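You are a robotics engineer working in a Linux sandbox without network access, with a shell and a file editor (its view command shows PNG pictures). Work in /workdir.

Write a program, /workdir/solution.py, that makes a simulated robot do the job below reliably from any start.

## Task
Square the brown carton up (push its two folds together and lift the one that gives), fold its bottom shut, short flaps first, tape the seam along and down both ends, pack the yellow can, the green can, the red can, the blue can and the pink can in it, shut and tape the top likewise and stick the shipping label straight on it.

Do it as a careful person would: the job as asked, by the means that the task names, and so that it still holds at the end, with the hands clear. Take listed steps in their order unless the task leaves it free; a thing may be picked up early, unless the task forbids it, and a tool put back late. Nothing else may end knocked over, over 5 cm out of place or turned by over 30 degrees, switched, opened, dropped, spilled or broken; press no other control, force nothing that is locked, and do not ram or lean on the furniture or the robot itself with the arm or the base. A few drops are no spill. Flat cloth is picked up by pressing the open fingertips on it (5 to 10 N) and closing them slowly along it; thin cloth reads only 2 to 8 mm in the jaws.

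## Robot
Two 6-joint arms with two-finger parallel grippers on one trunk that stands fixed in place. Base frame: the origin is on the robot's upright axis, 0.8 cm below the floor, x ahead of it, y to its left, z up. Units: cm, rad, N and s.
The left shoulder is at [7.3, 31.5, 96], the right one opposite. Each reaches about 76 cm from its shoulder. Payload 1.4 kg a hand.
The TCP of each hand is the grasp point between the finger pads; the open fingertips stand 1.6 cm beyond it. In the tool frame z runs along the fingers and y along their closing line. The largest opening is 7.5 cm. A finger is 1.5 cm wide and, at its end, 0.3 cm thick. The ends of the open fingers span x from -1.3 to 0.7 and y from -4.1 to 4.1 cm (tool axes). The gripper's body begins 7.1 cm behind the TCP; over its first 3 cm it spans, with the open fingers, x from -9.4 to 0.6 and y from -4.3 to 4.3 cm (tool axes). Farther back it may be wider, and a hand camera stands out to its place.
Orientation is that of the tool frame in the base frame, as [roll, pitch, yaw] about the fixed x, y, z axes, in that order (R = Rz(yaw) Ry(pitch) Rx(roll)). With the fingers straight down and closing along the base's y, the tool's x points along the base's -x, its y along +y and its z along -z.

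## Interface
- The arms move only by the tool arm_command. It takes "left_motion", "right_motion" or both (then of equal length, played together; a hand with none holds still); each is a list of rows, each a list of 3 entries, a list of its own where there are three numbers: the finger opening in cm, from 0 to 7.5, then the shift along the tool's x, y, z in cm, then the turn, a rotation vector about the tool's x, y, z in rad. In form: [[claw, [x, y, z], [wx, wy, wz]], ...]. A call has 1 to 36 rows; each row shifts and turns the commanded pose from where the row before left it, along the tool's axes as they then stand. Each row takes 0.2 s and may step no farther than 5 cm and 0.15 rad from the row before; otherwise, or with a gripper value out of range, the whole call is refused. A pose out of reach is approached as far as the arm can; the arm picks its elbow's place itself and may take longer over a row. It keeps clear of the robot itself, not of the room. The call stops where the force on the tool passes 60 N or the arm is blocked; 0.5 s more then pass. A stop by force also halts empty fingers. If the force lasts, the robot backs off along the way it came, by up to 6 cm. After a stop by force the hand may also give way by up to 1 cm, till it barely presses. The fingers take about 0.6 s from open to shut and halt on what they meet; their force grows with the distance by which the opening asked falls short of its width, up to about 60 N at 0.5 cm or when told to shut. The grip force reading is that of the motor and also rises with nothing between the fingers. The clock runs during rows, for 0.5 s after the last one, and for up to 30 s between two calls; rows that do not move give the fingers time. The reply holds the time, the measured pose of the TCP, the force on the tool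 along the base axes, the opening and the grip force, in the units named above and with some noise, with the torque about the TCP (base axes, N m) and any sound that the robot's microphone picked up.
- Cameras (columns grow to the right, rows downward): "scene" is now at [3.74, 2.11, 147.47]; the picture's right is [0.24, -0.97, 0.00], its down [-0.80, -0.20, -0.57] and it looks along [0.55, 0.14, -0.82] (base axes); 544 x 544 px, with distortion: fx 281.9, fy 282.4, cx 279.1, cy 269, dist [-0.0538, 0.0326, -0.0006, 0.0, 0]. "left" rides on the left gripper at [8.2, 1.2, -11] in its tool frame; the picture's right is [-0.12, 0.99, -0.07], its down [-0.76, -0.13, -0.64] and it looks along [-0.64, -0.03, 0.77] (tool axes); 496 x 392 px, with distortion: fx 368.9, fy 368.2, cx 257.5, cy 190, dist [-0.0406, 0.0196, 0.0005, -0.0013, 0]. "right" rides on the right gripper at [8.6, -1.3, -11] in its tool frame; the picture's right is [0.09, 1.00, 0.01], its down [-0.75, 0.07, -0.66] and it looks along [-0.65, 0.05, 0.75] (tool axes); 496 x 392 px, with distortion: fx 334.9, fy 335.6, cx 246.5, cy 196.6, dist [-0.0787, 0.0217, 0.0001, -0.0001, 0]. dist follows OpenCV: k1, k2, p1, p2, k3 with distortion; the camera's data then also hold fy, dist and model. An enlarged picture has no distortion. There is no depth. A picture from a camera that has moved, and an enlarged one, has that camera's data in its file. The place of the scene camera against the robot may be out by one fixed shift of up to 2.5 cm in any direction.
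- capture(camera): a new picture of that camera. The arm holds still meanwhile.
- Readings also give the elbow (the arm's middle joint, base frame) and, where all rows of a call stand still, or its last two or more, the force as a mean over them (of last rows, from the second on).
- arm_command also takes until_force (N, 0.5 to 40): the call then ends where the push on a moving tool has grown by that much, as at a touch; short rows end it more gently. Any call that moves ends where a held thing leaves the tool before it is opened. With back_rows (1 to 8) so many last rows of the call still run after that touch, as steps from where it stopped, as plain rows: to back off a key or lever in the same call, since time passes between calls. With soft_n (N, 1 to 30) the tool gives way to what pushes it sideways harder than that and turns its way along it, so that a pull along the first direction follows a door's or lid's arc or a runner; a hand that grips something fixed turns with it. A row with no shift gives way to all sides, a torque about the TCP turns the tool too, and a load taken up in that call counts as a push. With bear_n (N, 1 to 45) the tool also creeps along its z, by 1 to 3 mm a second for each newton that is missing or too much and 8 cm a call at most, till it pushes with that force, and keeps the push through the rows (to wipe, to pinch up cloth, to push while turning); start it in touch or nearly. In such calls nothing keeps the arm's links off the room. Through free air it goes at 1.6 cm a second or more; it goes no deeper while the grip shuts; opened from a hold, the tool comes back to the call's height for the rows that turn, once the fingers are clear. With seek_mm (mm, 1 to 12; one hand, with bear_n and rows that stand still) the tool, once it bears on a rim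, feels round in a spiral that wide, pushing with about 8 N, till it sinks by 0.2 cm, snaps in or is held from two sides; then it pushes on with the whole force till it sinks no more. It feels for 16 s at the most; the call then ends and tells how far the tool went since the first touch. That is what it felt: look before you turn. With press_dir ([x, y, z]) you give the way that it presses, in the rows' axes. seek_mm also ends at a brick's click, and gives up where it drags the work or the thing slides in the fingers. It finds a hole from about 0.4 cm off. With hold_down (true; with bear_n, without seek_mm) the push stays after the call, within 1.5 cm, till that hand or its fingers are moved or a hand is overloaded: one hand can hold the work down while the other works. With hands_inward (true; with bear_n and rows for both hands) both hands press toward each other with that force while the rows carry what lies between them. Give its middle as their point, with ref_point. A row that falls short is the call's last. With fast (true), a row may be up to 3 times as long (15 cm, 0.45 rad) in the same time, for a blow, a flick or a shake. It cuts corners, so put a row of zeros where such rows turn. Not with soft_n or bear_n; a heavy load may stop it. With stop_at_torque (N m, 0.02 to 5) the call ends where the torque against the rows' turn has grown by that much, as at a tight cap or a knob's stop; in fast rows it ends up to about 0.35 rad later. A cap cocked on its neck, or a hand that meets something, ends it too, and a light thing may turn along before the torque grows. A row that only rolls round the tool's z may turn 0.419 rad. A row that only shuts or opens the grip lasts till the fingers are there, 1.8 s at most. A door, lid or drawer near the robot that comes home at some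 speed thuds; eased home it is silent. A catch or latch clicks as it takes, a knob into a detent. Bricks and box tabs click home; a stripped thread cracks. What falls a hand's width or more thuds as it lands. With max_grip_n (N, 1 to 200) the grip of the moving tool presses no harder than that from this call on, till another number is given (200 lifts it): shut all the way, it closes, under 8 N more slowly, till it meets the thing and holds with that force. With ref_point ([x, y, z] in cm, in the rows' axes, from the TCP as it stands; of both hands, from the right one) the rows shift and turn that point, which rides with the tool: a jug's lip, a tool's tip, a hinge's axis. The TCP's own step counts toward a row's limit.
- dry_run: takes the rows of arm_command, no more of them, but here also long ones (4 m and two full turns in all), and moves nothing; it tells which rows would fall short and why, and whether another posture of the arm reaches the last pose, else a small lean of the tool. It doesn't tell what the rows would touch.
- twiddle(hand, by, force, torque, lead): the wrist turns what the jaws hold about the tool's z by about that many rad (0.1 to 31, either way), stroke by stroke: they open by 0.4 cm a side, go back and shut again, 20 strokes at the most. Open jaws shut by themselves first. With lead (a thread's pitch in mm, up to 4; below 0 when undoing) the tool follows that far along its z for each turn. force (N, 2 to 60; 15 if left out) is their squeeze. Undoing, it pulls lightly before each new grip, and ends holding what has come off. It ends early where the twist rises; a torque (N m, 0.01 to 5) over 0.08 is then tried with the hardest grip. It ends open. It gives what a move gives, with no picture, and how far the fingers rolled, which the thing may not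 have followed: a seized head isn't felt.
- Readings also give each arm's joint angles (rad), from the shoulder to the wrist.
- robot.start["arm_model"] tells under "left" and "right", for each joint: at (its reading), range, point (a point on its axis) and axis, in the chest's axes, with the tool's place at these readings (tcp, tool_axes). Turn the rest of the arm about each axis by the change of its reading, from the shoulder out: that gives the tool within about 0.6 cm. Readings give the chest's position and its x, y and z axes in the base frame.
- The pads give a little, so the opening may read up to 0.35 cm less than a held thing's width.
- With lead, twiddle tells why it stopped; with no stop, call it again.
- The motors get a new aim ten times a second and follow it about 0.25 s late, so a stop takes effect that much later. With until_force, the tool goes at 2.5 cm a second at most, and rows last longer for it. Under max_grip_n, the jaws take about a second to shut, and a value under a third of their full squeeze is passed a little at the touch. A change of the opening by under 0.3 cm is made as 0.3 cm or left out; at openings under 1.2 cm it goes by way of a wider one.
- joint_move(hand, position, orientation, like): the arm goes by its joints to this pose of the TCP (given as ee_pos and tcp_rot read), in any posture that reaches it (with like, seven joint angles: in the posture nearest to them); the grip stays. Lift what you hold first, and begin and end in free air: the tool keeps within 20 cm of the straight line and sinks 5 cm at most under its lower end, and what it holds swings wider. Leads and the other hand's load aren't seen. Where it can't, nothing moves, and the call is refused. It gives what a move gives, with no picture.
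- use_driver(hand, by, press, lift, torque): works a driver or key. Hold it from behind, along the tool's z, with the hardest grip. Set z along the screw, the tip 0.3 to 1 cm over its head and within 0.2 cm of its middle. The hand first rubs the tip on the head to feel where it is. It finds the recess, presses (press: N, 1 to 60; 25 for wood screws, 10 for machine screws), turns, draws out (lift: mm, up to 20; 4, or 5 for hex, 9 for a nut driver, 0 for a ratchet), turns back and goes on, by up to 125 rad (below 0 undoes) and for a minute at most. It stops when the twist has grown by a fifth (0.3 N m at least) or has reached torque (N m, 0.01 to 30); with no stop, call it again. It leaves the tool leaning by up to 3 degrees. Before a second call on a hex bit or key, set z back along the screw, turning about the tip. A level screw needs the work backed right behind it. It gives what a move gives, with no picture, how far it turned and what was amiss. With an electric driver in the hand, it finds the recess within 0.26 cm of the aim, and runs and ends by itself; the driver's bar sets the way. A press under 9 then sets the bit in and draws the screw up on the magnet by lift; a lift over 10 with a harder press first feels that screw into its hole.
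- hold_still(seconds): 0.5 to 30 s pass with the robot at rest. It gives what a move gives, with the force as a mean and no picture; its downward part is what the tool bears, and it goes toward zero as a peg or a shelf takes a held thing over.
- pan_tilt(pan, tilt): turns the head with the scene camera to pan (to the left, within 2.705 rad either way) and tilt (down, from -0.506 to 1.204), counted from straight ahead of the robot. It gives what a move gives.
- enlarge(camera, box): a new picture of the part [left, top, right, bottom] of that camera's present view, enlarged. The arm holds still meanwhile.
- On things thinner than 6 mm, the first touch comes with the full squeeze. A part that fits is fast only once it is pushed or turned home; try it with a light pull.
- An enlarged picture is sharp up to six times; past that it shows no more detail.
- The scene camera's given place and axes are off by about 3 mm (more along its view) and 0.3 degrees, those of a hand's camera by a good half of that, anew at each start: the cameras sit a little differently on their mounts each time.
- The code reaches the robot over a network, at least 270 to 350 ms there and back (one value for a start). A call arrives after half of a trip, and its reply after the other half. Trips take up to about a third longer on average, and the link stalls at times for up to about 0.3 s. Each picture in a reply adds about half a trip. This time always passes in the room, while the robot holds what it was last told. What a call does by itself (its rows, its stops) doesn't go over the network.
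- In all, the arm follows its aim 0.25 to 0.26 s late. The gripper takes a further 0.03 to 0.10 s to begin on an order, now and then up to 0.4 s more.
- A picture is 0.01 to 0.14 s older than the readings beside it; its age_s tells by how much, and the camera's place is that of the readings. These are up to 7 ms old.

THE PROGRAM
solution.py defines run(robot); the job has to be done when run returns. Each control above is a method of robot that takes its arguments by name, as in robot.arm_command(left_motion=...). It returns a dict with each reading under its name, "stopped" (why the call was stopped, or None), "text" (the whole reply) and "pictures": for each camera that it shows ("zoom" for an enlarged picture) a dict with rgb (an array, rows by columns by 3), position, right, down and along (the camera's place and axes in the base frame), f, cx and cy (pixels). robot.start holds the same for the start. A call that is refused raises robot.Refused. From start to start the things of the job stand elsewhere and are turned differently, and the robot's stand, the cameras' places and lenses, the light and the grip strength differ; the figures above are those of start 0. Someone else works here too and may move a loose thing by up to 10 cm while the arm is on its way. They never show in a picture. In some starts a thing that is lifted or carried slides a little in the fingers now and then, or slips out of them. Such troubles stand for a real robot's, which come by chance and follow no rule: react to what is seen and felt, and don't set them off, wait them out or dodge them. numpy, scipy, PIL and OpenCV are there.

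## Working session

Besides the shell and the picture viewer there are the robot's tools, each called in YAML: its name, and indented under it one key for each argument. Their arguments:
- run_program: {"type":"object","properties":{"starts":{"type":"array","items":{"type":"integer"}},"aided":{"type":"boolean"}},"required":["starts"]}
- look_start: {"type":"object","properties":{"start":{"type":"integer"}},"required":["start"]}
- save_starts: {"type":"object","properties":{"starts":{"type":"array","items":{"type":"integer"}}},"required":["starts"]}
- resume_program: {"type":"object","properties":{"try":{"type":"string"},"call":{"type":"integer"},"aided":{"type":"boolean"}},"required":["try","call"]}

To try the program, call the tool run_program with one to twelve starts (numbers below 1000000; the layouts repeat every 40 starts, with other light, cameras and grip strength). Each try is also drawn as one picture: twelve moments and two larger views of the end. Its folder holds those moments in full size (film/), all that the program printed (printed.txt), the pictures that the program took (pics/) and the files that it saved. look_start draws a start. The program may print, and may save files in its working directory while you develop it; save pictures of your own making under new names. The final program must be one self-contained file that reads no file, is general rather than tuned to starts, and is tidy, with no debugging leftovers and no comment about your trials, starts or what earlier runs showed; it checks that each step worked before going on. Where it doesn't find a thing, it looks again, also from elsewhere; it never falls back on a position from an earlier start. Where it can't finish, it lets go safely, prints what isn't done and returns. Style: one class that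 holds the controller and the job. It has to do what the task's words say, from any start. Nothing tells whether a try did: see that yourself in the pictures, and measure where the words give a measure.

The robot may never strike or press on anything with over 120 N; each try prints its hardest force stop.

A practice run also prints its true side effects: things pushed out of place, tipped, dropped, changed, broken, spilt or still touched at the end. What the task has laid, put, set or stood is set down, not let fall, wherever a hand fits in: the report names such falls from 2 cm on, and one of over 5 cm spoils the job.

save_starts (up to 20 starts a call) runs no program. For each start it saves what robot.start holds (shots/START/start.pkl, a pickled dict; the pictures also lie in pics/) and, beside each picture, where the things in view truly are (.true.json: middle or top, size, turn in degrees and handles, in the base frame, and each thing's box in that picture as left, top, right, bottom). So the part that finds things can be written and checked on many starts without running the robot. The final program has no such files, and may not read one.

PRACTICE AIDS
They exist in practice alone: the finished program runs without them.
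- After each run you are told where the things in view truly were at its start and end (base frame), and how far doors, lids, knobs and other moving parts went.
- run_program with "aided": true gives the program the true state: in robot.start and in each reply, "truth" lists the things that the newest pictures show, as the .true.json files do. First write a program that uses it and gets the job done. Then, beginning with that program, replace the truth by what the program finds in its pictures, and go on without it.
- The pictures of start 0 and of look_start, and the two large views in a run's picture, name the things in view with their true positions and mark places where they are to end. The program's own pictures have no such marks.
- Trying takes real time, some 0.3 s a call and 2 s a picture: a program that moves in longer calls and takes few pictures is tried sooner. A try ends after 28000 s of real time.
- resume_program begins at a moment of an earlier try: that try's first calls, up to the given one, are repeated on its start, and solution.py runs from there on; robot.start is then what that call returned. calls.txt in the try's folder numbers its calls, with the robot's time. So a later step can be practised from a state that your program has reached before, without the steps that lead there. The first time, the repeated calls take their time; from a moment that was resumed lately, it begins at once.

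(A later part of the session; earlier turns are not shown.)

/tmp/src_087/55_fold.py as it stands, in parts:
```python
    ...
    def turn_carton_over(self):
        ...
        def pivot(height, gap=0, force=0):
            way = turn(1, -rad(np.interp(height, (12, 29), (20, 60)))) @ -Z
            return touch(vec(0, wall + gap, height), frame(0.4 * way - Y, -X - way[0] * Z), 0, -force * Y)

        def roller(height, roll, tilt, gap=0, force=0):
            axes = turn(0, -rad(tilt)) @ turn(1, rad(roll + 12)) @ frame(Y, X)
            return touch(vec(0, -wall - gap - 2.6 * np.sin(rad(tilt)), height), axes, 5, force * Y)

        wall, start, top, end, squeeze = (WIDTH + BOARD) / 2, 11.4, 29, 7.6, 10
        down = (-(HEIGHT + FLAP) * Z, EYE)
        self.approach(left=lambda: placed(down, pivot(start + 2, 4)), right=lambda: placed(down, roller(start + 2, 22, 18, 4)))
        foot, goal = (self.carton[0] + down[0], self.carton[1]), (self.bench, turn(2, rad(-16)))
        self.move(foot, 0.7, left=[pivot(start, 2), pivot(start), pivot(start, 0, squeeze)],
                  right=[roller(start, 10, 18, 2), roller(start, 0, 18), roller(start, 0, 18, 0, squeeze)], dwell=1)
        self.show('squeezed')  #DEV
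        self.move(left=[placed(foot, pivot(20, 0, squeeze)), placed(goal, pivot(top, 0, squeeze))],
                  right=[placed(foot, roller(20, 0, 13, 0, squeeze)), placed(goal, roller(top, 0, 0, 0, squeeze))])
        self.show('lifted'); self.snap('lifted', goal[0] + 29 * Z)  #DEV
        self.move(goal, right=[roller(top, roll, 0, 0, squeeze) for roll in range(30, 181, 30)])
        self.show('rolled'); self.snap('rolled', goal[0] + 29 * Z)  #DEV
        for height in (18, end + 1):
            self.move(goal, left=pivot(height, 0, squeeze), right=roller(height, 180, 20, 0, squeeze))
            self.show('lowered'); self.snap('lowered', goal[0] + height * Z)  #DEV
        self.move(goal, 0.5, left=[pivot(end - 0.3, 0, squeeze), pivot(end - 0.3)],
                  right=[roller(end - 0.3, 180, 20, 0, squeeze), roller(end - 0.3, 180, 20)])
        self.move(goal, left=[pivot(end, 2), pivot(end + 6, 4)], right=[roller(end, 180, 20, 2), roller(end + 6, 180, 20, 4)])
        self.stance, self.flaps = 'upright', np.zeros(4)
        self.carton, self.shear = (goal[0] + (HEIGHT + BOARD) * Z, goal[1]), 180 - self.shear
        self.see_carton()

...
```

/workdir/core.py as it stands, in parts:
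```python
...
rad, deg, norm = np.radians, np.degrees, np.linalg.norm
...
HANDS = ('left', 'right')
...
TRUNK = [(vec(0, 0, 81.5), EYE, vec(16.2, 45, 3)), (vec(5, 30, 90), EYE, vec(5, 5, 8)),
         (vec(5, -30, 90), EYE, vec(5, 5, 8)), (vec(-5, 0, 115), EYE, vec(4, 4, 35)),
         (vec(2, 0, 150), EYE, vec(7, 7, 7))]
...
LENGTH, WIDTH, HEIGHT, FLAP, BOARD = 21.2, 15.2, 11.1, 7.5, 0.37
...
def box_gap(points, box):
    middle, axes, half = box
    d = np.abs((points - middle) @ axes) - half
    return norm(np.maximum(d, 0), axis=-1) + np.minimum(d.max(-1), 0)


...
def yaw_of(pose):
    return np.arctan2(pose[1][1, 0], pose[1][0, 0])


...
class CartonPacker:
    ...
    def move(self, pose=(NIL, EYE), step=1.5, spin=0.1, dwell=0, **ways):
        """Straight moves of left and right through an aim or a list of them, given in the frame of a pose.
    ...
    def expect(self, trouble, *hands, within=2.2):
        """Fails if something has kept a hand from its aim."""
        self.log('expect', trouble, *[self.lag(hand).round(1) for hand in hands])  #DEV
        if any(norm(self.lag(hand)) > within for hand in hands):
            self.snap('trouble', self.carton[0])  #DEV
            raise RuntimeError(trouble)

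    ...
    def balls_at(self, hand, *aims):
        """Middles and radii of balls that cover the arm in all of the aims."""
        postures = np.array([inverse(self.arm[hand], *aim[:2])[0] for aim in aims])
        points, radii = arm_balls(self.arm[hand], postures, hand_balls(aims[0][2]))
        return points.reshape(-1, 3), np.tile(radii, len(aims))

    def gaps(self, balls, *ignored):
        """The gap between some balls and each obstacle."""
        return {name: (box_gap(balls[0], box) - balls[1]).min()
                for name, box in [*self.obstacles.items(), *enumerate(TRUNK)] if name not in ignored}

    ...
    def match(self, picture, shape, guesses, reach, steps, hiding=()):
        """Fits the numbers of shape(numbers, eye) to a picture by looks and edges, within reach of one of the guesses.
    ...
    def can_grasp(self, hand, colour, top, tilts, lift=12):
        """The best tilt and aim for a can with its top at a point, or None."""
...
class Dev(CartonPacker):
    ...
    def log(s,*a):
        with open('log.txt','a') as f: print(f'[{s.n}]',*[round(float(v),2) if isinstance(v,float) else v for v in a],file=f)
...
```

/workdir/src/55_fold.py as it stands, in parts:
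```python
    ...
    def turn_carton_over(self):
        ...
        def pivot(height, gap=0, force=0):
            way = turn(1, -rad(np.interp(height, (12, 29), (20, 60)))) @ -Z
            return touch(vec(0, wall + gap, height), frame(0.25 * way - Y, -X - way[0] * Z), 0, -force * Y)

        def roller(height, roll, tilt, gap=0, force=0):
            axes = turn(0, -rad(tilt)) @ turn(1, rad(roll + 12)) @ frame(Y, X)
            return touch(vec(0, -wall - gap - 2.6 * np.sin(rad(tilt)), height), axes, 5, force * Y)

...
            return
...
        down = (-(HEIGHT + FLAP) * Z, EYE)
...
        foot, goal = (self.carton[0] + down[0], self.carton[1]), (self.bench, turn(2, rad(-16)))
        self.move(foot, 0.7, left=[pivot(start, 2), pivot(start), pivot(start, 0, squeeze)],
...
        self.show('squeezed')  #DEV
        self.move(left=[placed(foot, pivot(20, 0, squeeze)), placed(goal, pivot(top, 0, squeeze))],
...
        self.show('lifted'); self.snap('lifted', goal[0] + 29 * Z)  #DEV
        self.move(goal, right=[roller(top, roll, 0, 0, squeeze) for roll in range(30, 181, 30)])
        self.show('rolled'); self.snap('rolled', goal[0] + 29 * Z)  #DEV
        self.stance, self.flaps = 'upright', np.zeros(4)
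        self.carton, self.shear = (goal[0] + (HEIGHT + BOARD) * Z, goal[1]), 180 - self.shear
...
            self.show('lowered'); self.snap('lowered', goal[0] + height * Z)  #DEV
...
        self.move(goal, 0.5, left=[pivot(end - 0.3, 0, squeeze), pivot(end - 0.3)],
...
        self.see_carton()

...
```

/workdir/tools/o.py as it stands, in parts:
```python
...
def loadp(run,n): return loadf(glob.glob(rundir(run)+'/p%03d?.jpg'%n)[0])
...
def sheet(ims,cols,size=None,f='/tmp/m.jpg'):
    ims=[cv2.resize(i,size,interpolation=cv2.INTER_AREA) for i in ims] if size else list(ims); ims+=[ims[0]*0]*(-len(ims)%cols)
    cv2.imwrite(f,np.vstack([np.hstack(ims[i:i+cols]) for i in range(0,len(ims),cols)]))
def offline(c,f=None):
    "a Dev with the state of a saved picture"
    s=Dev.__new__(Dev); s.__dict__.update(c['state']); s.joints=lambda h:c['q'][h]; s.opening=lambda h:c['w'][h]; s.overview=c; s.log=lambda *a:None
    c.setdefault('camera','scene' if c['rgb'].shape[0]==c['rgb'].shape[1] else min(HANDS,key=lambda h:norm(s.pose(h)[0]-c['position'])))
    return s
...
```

```bash
cd /workdir; python3 - <<'E'
import sys; sys.path.insert(0,'tools'); from ed import *
f='src/55_fold.py'
if '0.4 * way - Y' in open(f).read():
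  sub(f,'0.4 * way - Y','0.25 * way - Y',
'''        wall, start, top, end, squeeze = (WIDTH + BOARD) / 2, 11.4, 29, 7.6, 10
''','''        if self.stance == 'upright':
            return
        wall, start, top, end, squeeze = (WIDTH + BOARD) / 2, 11.4, 29, 7.6, 12
''','roller(start + 2, 22, 18, 4)','roller(start + 2, 22, 16, 4)',
'right=[roller(start, 10, 18, 2), roller(start, 0, 18), roller(start, 0, 18, 0, squeeze)]','right=[roller(start, 10, 15, 2), roller(start, 0, 15), roller(start, 0, 15, 0, squeeze)]',
'roller(20, 0, 13, 0, squeeze)','roller(20, 0, 8, 0, squeeze)',
'''        for height in (18, end + 1):
            self.move(goal, left=pivot(height, 0, squeeze), right=roller(height, 180, 20, 0, squeeze))
''','''        self.stance, self.flaps = 'upright', np.zeros(4)
        self.carton, self.shear = (goal[0] + (HEIGHT + BOARD) * Z, goal[1]), 180 - self.shear
        for height, tilt in ((13, 7), (end + 1, 10)):
            self.move(goal, left=pivot(height, 0, squeeze), right=roller(height, 180, tilt, 0, squeeze))
''',
'''  #DEV
        self.move(goal, 0.5, left=[pivot(end - 0.3''','''  #DEV
            self.expect('the carton has slid in the hands', *HANDS, within=3.2)
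        self.move(goal, 0.5, left=[pivot(end - 0.3''',
'roller(end - 0.3, 180, 20, 0, squeeze), roller(end - 0.3, 180, 20)','roller(end - 0.3, 180, 10, 0, squeeze), roller(end - 0.3, 180, 10)',
'''right=[roller(end, 180, 20, 2), roller(end + 6, 180, 20, 4)])
        self.stance, self.flaps = 'upright', np.zeros(4)
        self.carton, self.shear = (goal[0] + (HEIGHT + BOARD) * Z, goal[1]), 180 - self.shear
''','''right=[roller(end, 180, 10, 2), roller(end + 6, 180, 15, 4)])
''')
E
sed -n '/def turn_carton_over/,/def fold_top_short/p' src/55_fold.py | tail -22 | cut -c1-140; cat src/40_cans.py; for s in 81 83 95; do echo "== $s"; a=$(grep -n "CHECKPOINT pack_can red" runs/089_start$s/log.txt | head -1 | cut -d: -f1); grep "red can" runs/089_start$s/log.txt | head -3; tail -n +$a runs/089_start$s/log.txt | grep -v spill | head -9 | cut -c1-150; done
```

```text
        self.approach(left=lambda: placed(down, pivot(start + 2, 4)), right=lambda: placed(down, roller(start + 2, 22, 16, 4)))
        foot, goal = (self.carton[0] + down[0], self.carton[1]), (self.bench, turn(2, rad(-16)))
        self.move(foot, 0.7, left=[pivot(start, 2), pivot(start), pivot(start, 0, squeeze)],
                  right=[roller(start, 10, 15, 2), roller(start, 0, 15), roller(start, 0, 15, 0, squeeze)], dwell=1)
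        self.show('squeezed')  #DEV
        self.move(left=[placed(foot, pivot(20, 0, squeeze)), placed(goal, pivot(top, 0, squeeze))],
                  right=[placed(foot, roller(20, 0, 8, 0, squeeze)), placed(goal, roller(top, 0, 0, 0, squeeze))])
        self.show('lifted'); self.snap('lifted', goal[0] + 29 * Z)  #DEV
        self.move(goal, right=[roller(top, roll, 0, 0, squeeze) for roll in range(30, 181, 30)])
        self.show('rolled'); self.snap('rolled', goal[0] + 29 * Z)  #DEV
        self.stance, self.flaps = 'upright', np.zeros(4)
        self.carton, self.shear = (goal[0] + (HEIGHT + BOARD) * Z, goal[1]), 180 - self.shear
        for height, tilt in ((13, 7), (end + 1, 10)):
            self.move(goal, left=pivot(height, 0, squeeze), right=roller(height, 180, tilt, 0, squeeze))
            self.show('lowered'); self.snap('lowered', goal[0] + height * Z)  #DEV
            self.expect('the carton has slid in the hands', *HANDS, within=3.2)
        self.move(goal, 0.5, left=[pivot(end - 0.3, 0, squeeze), pivot(end - 0.3)],
                  right=[roller(end - 0.3, 180, 10, 0, squeeze), roller(end - 0.3, 180, 10)])
        self.move(goal, left=[pivot(end, 2), pivot(end + 6, 4)], right=[roller(end, 180, 10, 2), roller(end + 6, 180, 15, 4)])
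        self.see_carton()

    def fold_top_short_flaps(self):

    # ------------------------------------------------------------------ cans

    def note_can(self, colour, top):
        half = vec(self.can_radius, self.can_radius, (top[2] - self.table) / 2)
        self.cans[colour], self.obstacles[colour] = top, (top - half[2] * Z, EYE, half)

    @staticmethod
    def at_can(top, heading, tilt, opening=7.5):
        """The aim with the finger pads just below the shoulder of an upright can."""
        axes = downward(heading, tilt)
        return top - (2.1 + tilt / 50) * Z - axes[:, 2], axes, opening, NIL

    def can_grasp(self, hand, colour, top, tilts, lift=12):
        """The best tilt and aim for a can with its top at a point, or None."""
        choice = []
        for tilt in tilts:
            for heading in rad(np.arange(0, 360, 10)):
                aim = self.at_can(top, heading, tilt)
                margin = self.margin(hand, aim, changed(aim, lift * Z))
                if margin > 0.1:
                    gap = min(self.gaps(self.balls_at(hand, aim), colour).values())
                    choice += [(min(gap, 1.5) + 3 * min(margin, 0.5) - abs(tilt - 15) / 40, tilt, aim)] * int(gap > -0.3)
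        return max(choice, key=lambda entry: entry[0])[1:] if choice else None

    def take_can(self, hand, colour, tilt):
        """Grips a can and gives the aim in which it was gripped."""
        for _ in range(4):
            top = self.cans[colour]
            grasp = self.can_grasp(hand, colour, top, [tilt]) or self.can_grasp(hand, colour, top, [tilt], 0)
            if grasp is None:
                raise RuntimeError(f'the {colour} can is out of reach')
            self.travel(hand, changed(grasp[1], grasp[1][1] @ vec(3, 0, -6) + 1.5 * Z))
            self.see_can(colour, hand)
            if norm(self.cans[colour] - top) < 1.5 and norm(self.tip(hand) - top) < 10:
                aim = changed(grasp[1], self.cans[colour] - top)
                self.move(**{hand: [changed(aim, 4.5 * Z), aim]})
                self.grip(0, hand)
                self.show('gripped', [hand])  #DEV
                if abs(self.opening(hand) - 2 * self.can_radius) < 0.8:
                    axis = (np.linspace(self.cans[colour], vec(*self.cans[colour][:2], self.table), 5) - aim[0]) @ aim[1]
                    self.held[hand] = {'name': f'{colour} can', 'from': aim, 'tip': axis[4], 'top': axis[0], 'weight': 2,
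                                       'middle': axis[2], 'balls': np.c_[axis[1:4], [self.can_radius + 0.4] * 3]}
                    del self.obstacles[colour]
                    return aim
                self.grip(7.5, hand)
                self.nudge(hand, 7 * Z)
        raise RuntimeError(f'the {colour} can could not be gripped')

    def set_can_down(self, hand, colour, aim, opening):
        self.move(step=0.8, **{hand: [changed(aim, 1.2 * Z, 0), changed(aim, -0.1 * Z, 0, -2 * Z)]})
        self.note_can(colour, aim[0] + aim[1] @ self.held[hand]['top'])
        self.held[hand] = None
        self.move(dwell=3, **{hand: changed(aim, opening=opening)})

    def shift_can(self, colour, zone=None):
        """Stands a can on a free spot outside a zone of balls, where it can be gripped for packing."""
        top = self.cans[colour]
        spots = np.array([(x, y, top[2]) for x in range(22, 64, 2) for y in range(22, 70, 2)])
        spots = spots[[self.inside_table(spot) > 6 for spot in spots]]
        boxes = [box for name, box in self.obstacles.items() if name not in (colour, 'table')]
        ways = np.linspace(top, spots, 25) * vec(1, 1, 0) + (self.table + 2.5) * Z
        room = np.min([box_gap(ways, box) for box in boxes], axis=0) - self.can_radius
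        free = room.min(0) > np.minimum(room[0], 1) - 0.1
        cost = (norm(spots - top, axis=1) + 25 * ~free + 10 * np.maximum(4.5 - room[-1], 0)
                + 2 * np.maximum(norm((spots - ARMS['left'][1])[:, :2], axis=1) - 44, 0))
        allowed = room[-1] > 2
        if zone:
            for depth in (0, 4, 8):
                allowed &= (norm(spots[:, None] - depth * Z - zone[0], axis=-1) - zone[1]).min(1) > self.can_radius + 2.5
        for hand, for_good in product(HANDS, (True, False)):
            tilts = [tilt for tilt in (0, 15, 30, 45, 55, 63) if self.can_grasp(hand, colour, top, [tilt], 3)]
            for i in sorted(np.flatnonzero(allowed), key=cost.__getitem__):
                grasp = self.can_grasp(hand, colour, top, [tilt for tilt in tilts if self.can_grasp(hand, colour, spots[i], [tilt], 3)], 3)
                if grasp and (self.can_grasp('left', colour, spots[i], [SLOTS[colour][3]]) if for_good else zone):
                    return self.carry_can(hand, colour, grasp[0], spots[i], free[i])
        raise RuntimeError(f'there is no free spot for the {colour} can')

    def carry_can(self, hand, colour, tilt, spot, way_free):
        """Takes a can to a spot, just above the table where the way is free."""
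        top = self.cans[colour]
        start, end = self.take_can(hand, colour, tilt), self.can_grasp(hand, colour, spot, [tilt], 3)[1]
        postures = np.linspace(*(inverse(self.arm[hand], *aim[:2])[0] for aim in (start, end)), 9)
        way = [(start[0] + (end[0] - start[0]) * k / 8 + 1.8 * Z, downward(yaw_of(forward(self.arm[hand], q)), tilt), 0, NIL)
               for k, q in enumerate(postures)]
        if way_free and norm(self.cans[colour] - top) < 1 and self.margin(hand, *way) > 0.05 \
                and min(self.gaps(self.balls_at(hand, start, *way)).values()) > -0.3:
            self.move(step=2.5, **{hand: way})
        else:
            self.nudge(hand, 11 * Z)
            self.travel(hand, changed(end, 11 * Z, 0))
        self.set_can_down(hand, colour, end, 7.5)
        self.nudge(hand, 7 * Z)
        if hand == 'right':
            self.park(hand)

    def pack_can(self, colour):
        def over_slot(rise, opening=0):
            """High up, the arm does not reach with its fingers straight down, so that the can goes in aslant."""
            high = np.interp(rise, (10, 20), (0, 1))
            top = vec(x, y, 2 * BOARD - HEIGHT + self.can_radius * np.sin(rad(lean))) + turn(0, -rad(lean)) @ Z * height
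            slant = turn(1, -high * rad(max(20 - tilt, 0))) @ turn(0, -rad(lean))
            return placed((top * vec(1 - high / 2, 1 - high, 1) + rise * Z, slant),
                          self.at_can(NIL, rad(heading), tilt, opening))

        x, y, heading, tilt, lean = SLOTS[colour]
        if self.can_grasp('left', colour, self.cans[colour], [tilt]) is None:
            self.shift_can(colour)
        self.take_can('left', colour, tilt)
        height, loose = self.cans[colour][2] - self.table, self.opening('left') + 0.9
        self.nudge('left', 11 * Z, 2.5)
        self.approach(left=lambda: over_slot(20.5))
        self.picture('left')  #DEV
        self.move(self.carton, left=[over_slot(rise) for rise in (20, 10)], step=2)
        self.move(self.carton, left=over_slot(2), step=1)
        self.snap('in', self.carton[0]); self.show('in', ['left'])  #DEV
        self.set_can_down('left', colour, placed(self.carton, over_slot(0)), loose)
        del self.obstacles[colour]
        self.show('set', ['left'])  #DEV
        self.move(self.carton, left=[over_slot(rise, loose) for rise in (1, 2, 3, 10, 15)], step=2)
        self.packed.append(colour)
== 81
[92] SEARCH red can
[94] see red can [36.5  34.5  82.9   0.    2.65] 0.76 off [ 0.5  0.2 -0.3 -0.1]
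[101] see red can [36.6  34.6  82.6   0.    2.65] 0.79 off [ 0.6  0.3 -0.6 -0.1]
[364] CHECKPOINT pack_can red t 754.1
[366] see red can [23.4  42.2  83.3   0.    2.73] 0.5 off [0.3 0.1 0.1 0. ]
[367] TEXT left hand out of reach, approached as far as the arm can: row 7 (row 7: the arm would meet the robot's body; short by 1.0 cm and 0.0 rad)
[368] TROUBLE a move failed: out of reach
[376] SEARCH carton
[378] see carton [ 37.2   9.4  85.9 -21.   90.    0.    0.   -1.   11. ] 0.96 T bt12
[379] see carton [ 37.2   9.5  85.9 -21.   90.    0.    0.   -1.   12. ] 0.96 T bt12
[379] CHECKPOINT pack_can red t 777.3
[381] see red can [23.5  42.   83.3   0.    2.73] 0.36 off [ 0.4 -0.1  0.1  0. ]
== 83
[91] SEARCH red can
[93] see red can [45.4  58.1  82.9   0.    2.65] 0.82 off [ 0.7  0.1 -0.2  0.1]
[94] see red can [ 47.9  -24.1   82.9    0.     2.65] 0.2 off [  3.2 -82.1  -0.2   0.1]
[352] CHECKPOINT pack_can red t 720.3
[354] see red can [45.7 57.8 83.3  0.   2.6] 0.77 off [ 1.  -0.2  0.2  0.1]
[356] gripped | l [45.6 58.1 79.9] lag [-0.3  0.2 -0.4] F [ 0. -0.  1.] w 5.03
[362] see red can [41.5 56.4 83.3  0.   2.6] 0.45 off [0.4 0.3 0.2 0.1]
[362] SEARCH red can
[365] see red can [ 46.9 -23.6  83.3   0.    2.6] 0.2 off [  5.8 -79.7   0.2   0.1]
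[366] see red can [41.4 55.9 83.3  0.   2.6] 0.8 off [ 0.3 -0.2  0.2  0.1]
[368] see red can [41.4 56.3 83.3  0.   2.6] 0.44 off [0.3 0.2 0.2 0.1]
[368] SEARCH red can
== 95
[91] SEARCH red can
[93] see red can [68.7  -0.1  83.3   0.    2.65] 0.72 off [ 0.1 -0.1  0.2 -0.2]
[100] see red can [69.2  -0.2  82.8   0.    2.78] 0.77 off [ 0.6 -0.2 -0.3 -0.1]
[399] CHECKPOINT pack_can red t 805.1
[401] see red can [69.1  -0.4  83.2   0.    2.83] 0.8 off [ 0.5 -0.4  0.1 -0. ]
[403] gripped | l [69.3 -0.4 79.1] lag [-0.2  0.2 -0.6] F [-3.  1.  2.] w 5.63
[410] see red can [49.9  24.5  83.2   0.    2.83] 0.3 off [ 0.5 -0.1  0.1 -0. ]
[410] SEARCH red can
[413] see red can [49.9  24.3  83.2   0.    2.83] 0.7 off [ 0.5 -0.3  0.1 -0. ]
[415] see red can [49.7  24.3  83.2   0.    2.83] 0.3 off [ 0.3 -0.3  0.1 -0. ]
[415] SEARCH red can
[418] see red can [49.9  24.3  83.2   0.    2.83] 0.7 off [ 0.5 -0.3  0.1 -0. ]
```

```bash
cd /workdir; sed -n '/def match/,/def see_gun/p' src/30_eyes.py; sed -n '/def can_shape/,/^def /p' src/shapes.py; rm -f /tmp/m.jpg; cat > /tmp/a.py <<'E'
import sys; sys.path.insert(0,"/workdir/tools"); from o import *
sheet([loadp(r,n)['rgb'][...,::-1] for r,n in (('089_start83',354),('089_start83',362),('089_start95',410),('089_start81',381))],2)
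E
python3 /tmp/a.py
```

```text
    def match(self, picture, shape, guesses, reach, steps, hiding=()):
        """Fits the numbers of shape(numbers, eye) to a picture by looks and edges, within reach of one of the guesses.

        Numbers with large steps are scanned. What the picture does not tell stays as guessed.
        Also gives the share of the shape that it bears out.
        """
        def total(values, mask):
            return cv2.mean(values, mask)[0] * cv2.countNonZero(mask)

        def regions(x):
            parts = shape(x, picture['position'])
            canvas = drawn(picture, parts)
            tables = [np.uint8([0] + [part[1] == look for part in parts] + [0] * (255 - len(parts))) for look in signs]
            return canvas, [(sign, cv2.LUT(canvas, table)) for sign, table in zip(signs.values(), tables)]

        def score(x):
            canvas, areas = regions(x)
            edges = (total(slopes[0], cv2.absdiff(canvas[1:], canvas[:-1]))
                     + total(slopes[1], cv2.absdiff(canvas[:, 1:], canvas[:, :-1])))
            return sum(total(*area) for area in areas) / density ** 2 + 0.4 * edges / density

        def best_near(guess, *spread):
            return max(around(guess, *spread), key=lambda x: score(x) - norm(x[:2] - guess[:2]))

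        (shade, tints), clear = (image[::2, ::2] for image in self.shades(picture)), self.unhidden(picture, hiding)
        signs = {look: likeness(tints, look) * clear for look in {part[1] for part in shape(guesses[0], NIL)} if look}
        slopes = [np.minimum(4 * norm(np.diff(np.log(shade + 0.2), axis=k), axis=2), 1) for k in (0, 1)]
        slopes = [(s - np.median(s)) * clear[:len(s), :s.shape[1]] for s in slopes]
        slopes = [cv2.GaussianBlur(s, (0, 0), 0.8) + cv2.GaussianBlur(s, (0, 0), 4) for s in slopes]
        density = picture['focus'][0] / norm(guesses[0][:3] - picture['position']) / 2
        start = max((best_near(best_near(guess, reach, 2.5), 2, 0.5) for guess in guesses), key=score)
        for step in 2 * [*steps[steps.max(1) > 20]]:
            start = best_near(max((start + step * t for t in np.linspace(-3, 3, 43)), key=score), 1, 0.5)
        steps = steps[steps.any(1)]
        best = start + climb(lambda amounts: score(start + amounts @ steps) - abs(amounts).sum(), len(steps)) @ steps
        areas = regions(best)[1]
        self.last_match = picture, regions(best)[0], clear, score(best)  #DEV
        return best, (sum(total(np.maximum(sign, 0), mask) for sign, mask in areas)
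                      / (1 + sum(total(np.maximum(abs(sign), 0.2), mask) for sign, mask in areas)))

    def views(self):
        """Pictures of the table: from the head with the free hands out of the way, then from their cameras."""
        free = [hand for hand in HANDS if not self.held[hand] and not self.aim[hand][3].any()]
        self.park(*free)
        yield self.picture()
        for hand in free:
            for swing in (-0.5, 0.1, 0.7):
                self.travel(hand, (*forward(self.arm[hand], vec(swing, 0.4, 1, 1.45, 1.57, 0)), 7.5, NIL))
                yield self.picture(hand)
            self.park(hand)

    def spots(self, picture, look, height, size):
        """Places at a height where patches of a look and of about a radius show against the table, the best first."""
        signs = picture | {'rgb': np.maximum(likeness(self.shades(picture)[1], look), 0)}
        view = plan_view(signs, vec(55, 0, self.table), EYE, (50, 85), 2)
        view *= cv2.fillConvexPoly(0 * view, np.int32(2 * (self.table_outline - vec(5, -85))), 1)
        view = cv2.GaussianBlur(view, (0, 0), size) - cv2.GaussianBlur(view, (0, 0), 3 * size)
        peaks = np.argwhere((view == cv2.dilate(view, np.ones((15, 15)))) & (view > 0.02))
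        return [on_level(picture, project(picture, vec(5 + column / 2, row / 2 - 85, self.table)), height)
                for row, column in sorted(peaks, key=lambda peak: -view[tuple(peak)])]

    def spill(self, picture, parts, look):
        """How much of the rim round a shape has a look."""
        inside = np.uint8(drawn(picture, parts) > 0)
        rim = cv2.dilate(inside, np.ones((25, 25))) - inside
        return cv2.mean(np.maximum(likeness(self.shades(picture)[1][::2, ::2], look), 0), rim)[0]

    def locate(self, name, look, shape, guess, steps, camera, turns=(0,)):
        """The numbers (place, yaw, more) of a thing's shape.

        It is looked for with a camera, if one is named, round the guess; then all over the table, turned in all ways.
        """
        def extent(x):
            points = np.vstack([part[0] for part in shape(x, NIL)])
            return points.mean(0), norm(points - points.mean(0), axis=1).max()

        def fitted(picture, guesses, reach):
            """What is nearer is left out, and so is the gun, whose colours are those of the carton and of a can."""
            far = norm(guesses[0][:3] - picture['position'])
            hiding = [box for key, box in others.items() if key in GUN_PARTS or norm(box[0] - picture['position']) < far]
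            return self.match(picture, shape, guesses, reach, steps, hiding)

        def found_at(spot, view):
            picture = self.picture(at=spot, half=size + 5) if view['camera'] == 'scene' else view
            turned = [np.r_[guess[:3], guess[3] + rad(angle), guess[4:]] for angle in turns]
            x, borne_out = fitted(picture, [np.r_[x[:3] + spot - extent(x)[0], x[3:]] for x in turned], 7.5)
            self.seen(name, x, borne_out); self.log('spill', self.spill(picture, shape(x, picture['position']), look))  #DEV
            return x, borne_out - self.spill(picture, shape(x, picture['position']), look)

        others = {key: box for key, box in self.obstacles.items() if key.split()[0] not in name.split() + ['table']}
        middle, size = extent(guess)
        if camera:
            numbers, share = fitted(self.picture(camera, middle if camera == 'scene' else None, size + 4), [guess], 10)
            self.seen(name, numbers, share)  #DEV
            if share > 0.45:
                return numbers
        self.log('SEARCH', name)  #DEV
        for view in self.views():
            spots = [spot for spot in self.spots(view, look, middle[2], size)
                     if all(box_gap(vec(*spot[:2], box[0][2]), box) > 0 for box in others.values())]
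            finds = [found_at(spot, view) for spot in spots[:3]]
            numbers, share = max(finds, key=lambda find: find[1], default=(guess, 0))
            if share > 0.35:
                return numbers
        raise RuntimeError(f'the {name} is not to be seen')

    def see_carton(self, camera='scene', any_height=False, any_flaps=False):
        """Finds the carton's pose and shear, and gives the angles that its flaps seem to have."""
        def shape(x, eye):
            p, axes = pose_of(x)
            if not lying:
                return carton_shape((p, axes), p[2] - self.table, x[4], x[5:].clip(-15, 100), eye, bool(self.packed))
            rim = turn(1, -rad(x[4])) @ X * WIDTH / 2 + vec(0, -HEIGHT / 2, BOARD / 2)
            return carton_shape((p + axes @ rim, axes @ turn(0, np.pi / 2)), HEIGHT + FLAP, x[4], x[5:], eye)

        lying, loose = self.stance == 'lying', self.stance != 'upright' and not self.flaps.any()
        slack = [0 if lying else 35 if any_flaps else 8 * (10 < angle < 80) for angle in self.flaps]
        steps = np.diag([1, 1, 0, 0.06, (5 if loose else 1) * (self.shear > 5), *slack])
        steps[2, :3] = 2 * any_height * unit(self.carton[0] + 7.5 * self.carton[1][:, 0] - self.overview['position'])
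        guess = np.r_[self.carton[0], yaw_of(self.carton), self.shear, self.flaps]
        numbers = self.locate('carton', 'card', shape, guess, steps, camera, range(-75, 90, 15))
        self.carton, self.shear = pose_of(numbers), numbers[4]
        self.obstacles['carton'] = box_round(shape(np.r_[numbers[:5], self.flaps], NIL), self.carton[1])
        return numbers[5:].clip(-15, 100)

    def see_flaps(self):
        self.flaps = self.see_carton(None, any_flaps=True)
        self.see_carton()

    def see_can(self, colour, camera, any_size=False):
        """Finds an upright can, and gives its radius and the height of its top."""
        def shape(x, eye):
            return can_shape(x[:3], Z, x[4], x[2] - self.table, colour, eye)

        top, steps = self.cans.get(colour, (self.table + 9) * Z), np.diag([2, 2, 0, 0, 0.7 * any_size])
        steps[2, :3] = 3 * any_size * unit(top - self.overview['position'])
        numbers = self.locate(f'{colour} can', colour, shape, np.r_[top, 0, self.can_radius], steps, camera)
        self.note_can(colour, numbers[:3])
        return numbers[4], numbers[2]

    def see_gun(self, camera):
def can_shape(top, axis, radius, height, colour, eye):
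    rings = CAN_RINGS * vec(radius, -height)
    parts = [(drum(*rings[k:k + 2]), colour if k % 2 else None) for k in range(len(rings) - 1)]
    return laid((top, frame(axis, X + 0.1 * Z)), parts[::1 if axis @ (eye - top) > -height / 2 else -1])


def gun_shape(pose):
```

View /tmp/m.jpg

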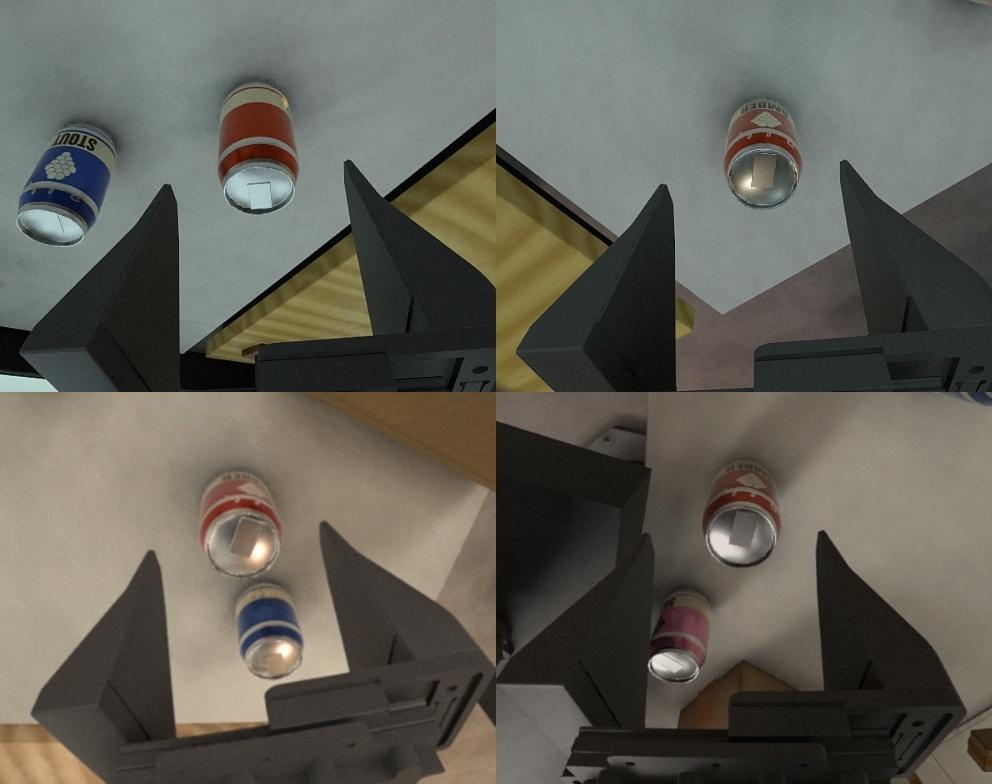

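```bash
cd /workdir; cat > /tmp/a.py <<'E'
import sys; sys.path.insert(0,"/workdir/tools"); from o import *
import re,collections
R=collections.defaultdict(list)
for d in sorted(glob.glob('runs/08[4-9]*')):
    for l in open(d+'/log.txt'):
        m=re.match(r'\[(\d+)\] see (\w+) can \[.*?\] ([\d.]+) off \[(.*)\]',l)
        if m and (os.path.exists(d+'/p%03dl.jpg'%int(m[1])) or os.path.exists(d+'/p%03dr.jpg'%int(m[1]))):
            R[m[2]].append((float(m[3]),round(norm([float(v) for v in m[4].split()][:2]),1)))
for k,v in R.items(): print(k,len(v),[(a,float(b)) for a,b in sorted(v)[:9]],'worst',max(b for a,b in v))
c=loadp('089_start81',366); s=offline(c); g=s.can_grasp('left','red',s.cans['red'],[-3]); print(g[1][0],deg(yaw_of(g[1])),{k:round(float(v),1) for k,v in s.gaps(s.balls_at('left',g[1])).items() if v<4})
P,r=s.balls_at('left',g[1])
for b in TRUNK:
    d=box_gap(P,b)-r; i=d.argmin(); print(b[0],b[2],i,P[i],d[i])
E
python3 /tmp/a.py; grep -h "would meet" runs/08[4-9]*/log.txt | cut -c1-250 | head -20; for s in 88 97; do echo == $s; a=$(grep -n "CHECKPOINT shorts" runs/089_start$s/log.txt | tail -1 | cut -d: -f1); tail -n +$a runs/089_start$s/log.txt | grep -v -E "spill|crease" | head -16 | cut -c1-220; done
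```

```text
green 53 [(0.0, 4.6), (0.0, 10.4), (0.03, 0.3), (0.48, 4.4), (0.5, 2.8), (0.51, 2.3), (0.51, 2.7), (0.52, 2.9), (0.53, 0.6)] worst 10.4
red 108 [(0.29, 0.4), (0.29, 0.4), (0.3, 0.4), (0.3, 0.4), (0.3, 0.5), (0.3, 0.5), (0.3, 0.5), (0.3, 0.5), (0.3, 0.5)] worst 79.7
blue 22 [(0.59, 0.7), (0.61, 0.9), (0.61, 1.0), (0.61, 1.0), (0.63, 0.9), (0.63, 1.2), (0.64, 0.4), (0.66, 0.8), (0.68, 0.4)] worst 1.2
pink 22 [(0.59, 1.9), (0.65, 1.6), (0.65, 5.2), (0.71, 0.7), (0.75, 0.6), (0.75, 0.7), (0.79, 0.4), (0.79, 0.8), (0.79, 0.9)] worst 5.2
yellow 28 [(0.79, 0.5), (0.81, 0.5), (0.83, 0.3), (0.83, 0.6), (0.83, 0.9), (0.83, 1.0), (0.84, 0.1), (0.84, 1.0), (0.85, 0.1)] worst 1.4
[23.96 42.03 82.3 ] -40.00000000000002 {'red': -0.9, 0: 1.6}
[ 0.   0.  81.5] [16.2 45.   3. ] 14 [17.1  42.11 88.03] 1.6452708753629284
[ 5. 30. 90.] [5. 5. 8.] 14 [17.1  42.11 88.03] 8.048212475083428
[  5. -30.  90.] [5. 5. 8.] 0 [  6.49  31.69 122.46] 56.73982197122823
[ -5.   0. 115.] [ 4.  4. 35.] 0 [  6.49  31.69 122.46] 23.68515887843513
[  2.   0. 150.] [7. 7. 7.] 0 [  6.49  31.69 122.46] 27.118414314153412
[139] TEXT right hand out of reach, approached as far as the arm can: row 25 (row 25: the arm would meet the robot's body; short by 2.7 cm and 0.07 rad)
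[122] TEXT right hand out of reach, approached as far as the arm can: row 25 (row 25: the arm would meet the robot's body; short by 0.6 cm and 0.0 rad)
[398] TEXT left hand out of reach, approached as far as the arm can: row 9 (row 9: the arm would meet the other arm; short by 0.4 cm and 0.0 rad)
[414] TEXT right hand out of reach, approached as far as the arm can: row 4 (row 4: the arm would meet the other arm; short by 0.6 cm and 0.017 rad)
[517] TEXT right hand out of reach, approached as far as the arm can: row 27 (row 27: the arm would meet the robot's body; short by 1.3 cm and 0.052 rad)
[551] TEXT right hand out of reach, approached as far as the arm can: row 27 (row 27: the arm would meet the robot's body; short by 1.1 cm and 0.035 rad)
[485] TEXT right hand out of reach, approached as far as the arm can: row 1 (row 1: the arm would meet the other arm; short by 0.4 cm and 0.0 rad)
[489] TEXT right hand out of reach, approached as far as the arm can: row 1 (row 1: the arm would meet the other arm; short by 0.4 cm and 0.0 rad)
[494] TEXT right hand out of reach, approached as far as the arm can: row 1 (row 1: the arm would meet the other arm; short by 0.4 cm and 0.0 rad)
[367] TEXT left hand out of reach, approached as far as the arm can: row 7 (row 7: the arm would meet the robot's body; short by 1.0 cm and 0.0 rad)
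[500] TEXT right hand out of reach, approached as far as the arm can: row 3 (row 3: the arm would meet the other arm; short by 1.5 cm and 0.0 rad)
[539] TEXT right hand out of reach, approached as far as the arm can: row 1 (row 1: the arm would meet the other arm; short by 0.9 cm and 0.0 rad)
[578] TEXT right hand out of reach, approached as far as the arm can: row 1 (row 1: the arm would meet the other arm; short by 1.8 cm and 0.0 rad)
[582] TEXT right hand out of reach, approached as far as the arm can: row 1 (row 1: the arm would meet the other arm; short by 0.9 cm and 0.0 rad)
[468] TEXT left hand out of reach, approached as far as the arm can: row 3 (row 3: the arm would meet the other arm; short by 0.4 cm and 0.0 rad)
[504] TEXT right hand out of reach, approached as far as the arm can: row 10 (row 10: the arm would meet the other arm; short by 0.5 cm and 0.087 rad)
[508] TEXT right hand out of reach, approached as far as the arm can: row 1 (row 1: the arm would meet the other arm; short by 1.8 cm and 0.017 rad)
[532] TEXT right hand out of reach, approached as far as the arm can: row 11 (row 11: the arm would meet the other arm; short by 0.6 cm and 0.122 rad)
[536] TEXT right hand out of reach, approached as far as the arm can: row 1 (row 1: the arm would meet the other arm; short by 1.9 cm and 0.017 rad)
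== 88
[524] CHECKPOINT shorts t 1104.2
[530] expect a long flap does not fold [-0.6  0.1 -0. ]
[534] see carton [38.3  4.4 86.3 -2.  90.  90.  90.  90.  -3. ] 0.94 T bt-1 ft90 lt90 lw89 rt90
[540] expect a long flap does not fold [-0.2  0.5  0. ]
[542] see carton [38.3  4.6 86.3 -1.  89.  90.  90.  90.  45. ] 0.95 T bt48 ft90 lt90 lw89 rt90
[544] see carton [38.8  4.7 86.3  0.  89.  90.  90.  90.  47. ] 0.74 T bt48 ft90 lt90 lw89 rt90
[545] expect the long flaps do not go down [-0.5  0.5 -0.8]
[546] short [ 2.3 -2.8  0. ] [ 1.4 -2.9  0. ]
[547] short [ 2.2 -2.7  0. ] [2.4 5.6 0. ]
[548] STOP stopped in row 9 (left hand): the arm was blocked (hand on something outside); the commanded pose is now the measured one
[550] TROUBLE a move failed: stopped in row 9 (left hand): the arm was blocked (hand on something outside); the commanded pose is now the measured one
[553] LEANT 13.06
[559] SEARCH carton
[561] see carton [38.4  4.7 86.3  0.  89.  90.  87.  50.  49. ] 0.96 T 
[562] see carton [  56.     3.3   86.3  -13.    89.  -120.    43.  -120.    20. ] 0.85 T 
[563] see carton [38.4  4.7 86.3  0.  89.  90.  87.  50.  49. ] 0.96 T 
== 97
[442] CHECKPOINT shorts t 874.4
[449] expect a long flap does not fold [ 0.5 -0.2 -0.5]
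[453] see carton [38.5  5.4 85.   0.  95.  90.  90.  90.  -3. ] 0.94 T bt-2 ft90 lt90 lw87 rt90
[459] expect a long flap does not fold [-0.2 -0.1  0.2]
[461] see carton [38.6  5.5 85.  -1.  95.  90.  90.  90.  45. ] 0.96 T bt48 ft90 lt90 lw87 rt90
[463] see carton [38.6  5.5 85.  -1.  95.  90.  90.  90.  46. ] 0.75 T bt48 ft90 lt90 lw87 rt90
[464] expect the long flaps do not go down [-0.9  0.4 -0.6]
[465] short [ 2.2 -2.7  0. ] [ 0.9 -1.7  0. ]
[466] short [ 2.1 -2.5  0. ] [ 0.7 -0.1  0. ]
[467] short [ 2.  -2.3  0. ] [ 0.6 -0.1  0. ]
[468] TEXT left hand out of reach, approached as far as the arm can: row 3 (row 3: the arm would meet the other arm; short by 0.4 cm and 0.0 rad)
[470] TROUBLE a move failed: out of reach
[473] LEANT 13.05
[479] SEARCH carton
[481] see carton [ 39.5   3.3  85.  -10.   95.   93.   89.   51.   49. ] 0.95 T 
[482] see carton [ 82.9  22.4  85.  -76.   95.    7.   12.  100.   55. ] 0.37 T 
```

```bash
cd /workdir; cat src/60_tape.py
```

```text
    # ------------------------------------------------------------------ taping

    @staticmethod
    def gun_grasp(way):
        """The aim (gun frame) at the handle: 1 is the grasp for taping, -1 has the hand the other way round."""
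        return GUN_GRIP + (way - 1) * 0.7 * X, frame(vec(0.4 - 0.11 * way, 0, -1), way * X), 5.5, NIL

    def take_gun(self):
        """Takes it for taping; if it points the wrong way for that, it is laid aside first."""
        def cost(pose):
            balls = pose[0] + GUN_BALLS[:, :3] @ pose[1].T, GUN_BALLS[:, 3]
            room = min(*self.gaps(balls, 'table', *GUN_PARTS).values(), *[self.inside_table(p) - 2 for p in balls[0]])
            return (norm(pose[0] - self.gun[0]) + pose[0][1] + 30 * max(3 - room, 0)
                    + 300 * max(0.25 - self.margin('right', placed(pose, self.gun_grasp(1))), 0))

        if self.margin('right', placed(self.gun, self.gun_grasp(1))) < -0.15:
            self.grip_gun(-1)
            self.gun_home = self.gun_home or self.gun
            self.put_gun_down(min(((vec(x, y, self.gun[0][2]), turn(2, rad(yaw))) for x in range(28, 50, 3)
                                   for y in range(-46, -29, 3) for yaw in (-80, -95)), key=cost))
        self.grip_gun(1)

    def grip_gun(self, way):
        grasp = self.gun_grasp(way)
        for _ in range(4):
            before = self.gun
            self.travel('right', changed(grasp, 9 * Z), self.gun)
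            self.see_gun('right')
            if apart(self.gun, before) < 2 and self.aim['right'][2] == grasp[2]:
                self.move(self.gun, 2, right=[changed(grasp, 5 * Z), grasp])
                self.grip(0, 'right')
                if 1.5 < self.opening('right') < 3:
                    self.hold_gun_at(*grasp[:2])
                    for part in GUN_PARTS:
                        del self.obstacles[part]
                    self.nudge('right', 12 * Z)
                    return
                self.grip(5.5, 'right')
                self.nudge('right', 9 * Z)
        raise RuntimeError('the tape gun could not be gripped')

    def hold_gun_at(self, p, axes):
        """Notes the tool's pose in the gun's frame."""
        self.held['right'] = {'name': 'tape gun', 'grasp': (p, axes, 0, NIL), 'tip': (GUN_ROLLER - p) @ axes, 'weight': 4.5,
                              'middle': (vec(2, -0.5, 0) - p) @ axes,
                              'balls': np.c_[(GUN_BALLS[:, :3] - p) @ axes, GUN_BALLS[:, 3]]}

    def put_gun_down(self, pose):
        grasp, self.gun = self.held['right']['grasp'], pose
        self.travel('right', changed(grasp, 11 * Z), pose)
        self.move(pose, right=changed(grasp, 1.5 * Z))
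        self.move(pose, 0.5, right=changed(grasp, 0.3 * Z))
        self.held['right'] = None
        self.move(pose, right=grasp, dwell=2)
        self.grip(5, 'right')
        self.nudge('right', 9 * Z)
        self.see_gun('right')

    def roller_at(self, x, z, lean, along=0, up=0):
        """The aim (carton frame) with the roller over the seam and the handle leaning toward the robot."""
        axes = turn(1, -rad(lean)) @ np.c_[-Z, X, -Y]
        aim = placed((vec(x, 0, z) - axes @ GUN_ROLLER, axes), self.held['right']['grasp'])
        return changed(aim, force=vec(along, 0, up))

    def roll(self, *waypoints, step=0.5, dwell=0):
        """Moves the gun while the left hand leans against its push; gives the roller's x and z, and the replies."""
        hold, along = self.aim['left'], self.carton[1][:, 0]
        aims = [placed(self.carton, self.roller_at(*waypoint)) for waypoint in waypoints]
        text = self.move(step=step, dwell=dwell, right=aims,
                         left=[changed(hold, force=hold[3] * Z - along * (aim[3] @ along)) for aim in aims])
        x, y, z = (self.tip('right') - self.carton[0]) @ self.carton[1]
        self.log('roll', vec(*waypoints[-1]), 'at', vec(x, y, z), 'F', (self.push('right') @ self.carton[1]).round(), 'lean', round(deg(np.arcsin((self.pose('right')[1] @ self.held['right']['grasp'][1].T)[2, 1]))), 'rips', text.count('rip,') + text.count('rip\n') + text.endswith('rip'))  #DEV
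        return x, z, text

    @staticmethod
    def across_seam(height, opening, force=0):
        """The left hand's aim with one fingertip on each long flap, at the near end."""
        return touch(vec(-6.5, 0, height + 0.2), frame(0.3 * X - Z, -X), opening, -force * Z)

    def hold_flaps_shut(self):
        self.approach(left=lambda: self.across_seam(8.5, 7.5))
        self.move(self.carton, 1, dwell=3, left=[self.across_seam(*waypoint) for waypoint in (
            (7, 7.5), (3.6, 7.5), (2, 6.3, 4), (1, 5.7, 8), (0, 5.5, 24), (0, 3, 24))])
        self.expect('the long flaps do not go down', 'left')

    def tape_seam(self):
        """With the flaps held shut: up the far end, along the seam and down the near end, feeling for both edges."""
        def beside_seam(height, force=0):
            return touch(vec(-2, 6.3, height + 0.2), self.long_fork('left', 90)[1], 0, -force * Z)

        self.flaps[:] = 90
        self.see_carton()
        self.travel('right', self.roller_at(14.5, 3, 12), self.carton)
        self.picture('right')  #DEV
        self.move(self.carton, right=[self.roller_at(14, -6, 8), self.roller_at(12.4, -6, 8)])
        wall = self.roll((11.5, -6, 8, -6), dwell=2)[0]
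        x = wall = self.roll((wall, -5, 8, -5, 1), (wall, -1.5, 14, -4.5, 1), step=0.4)[0]
        for height in np.arange(-1.1, 4, 0.35):
            x, top, _ = self.roll((wall, height, 14, -4.5 if x > wall - 0.3 else -2.5, 0.7), step=0.2)
            if x < wall - 1:
                break
        top = self.roll((wall - 1.2, top + 0.1, 14))[1]
        self.roll((wall - 1.2, top - 0.1, 14, 0, -5.5))
        top = self.roll((wall - 5.5, top, 3, -1, -6))[1]
        self.move(left=[changed(self.aim['left']), changed(self.aim['left'], self.carton[1] @ vec(-2, 2, 2.5))])
        self.move(self.carton, left=[changed(beside_seam(3), vec(-4, 1, 0)), beside_seam(3), beside_seam(0), beside_seam(0, 20)])
        self.snap('hold2', self.carton[0], 16)  #DEV
        top = self.roll((0, top, 20, -1, -6), (-7, top, 38, -1, -6), (-9.5, top, 43, -1, -4.5), step=0.6)[1]
        for place in np.arange(-10.2, -16, -0.5):
            x, z, _ = self.roll((place, top, 45, -0.5, np.interp(place, (-11.7, -10.7), (-2.7, -4))), step=0.25)
            if z < top - 0.7:
                break
        x = self.roll((x, top - 1.5, 50, 0, -1), (x, top - 1.7, 54, 4, -1), step=0.4)[0]
        x, z, _ = self.roll((x, top - 6.2, 54, 4.5, -1.5), step=0.4)
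        self.cut_tape(x, z)
        self.move(self.carton, left=[beside_seam(0), beside_seam(7)])

    def cut_tape(self, x, z):
        text = self.roll((x, z, 40, 5), (x - 0.5, z - 0.3, 28, 5), dwell=1)[2]
        text += self.roll((x - 3, z, 30), (x - 3.5, 7, 30), step=1.5)[2]
        self.snap('cut', self.carton[0], 16)  #DEV
        if 'snap' not in text:
            raise RuntimeError('the tape was not cut')
```

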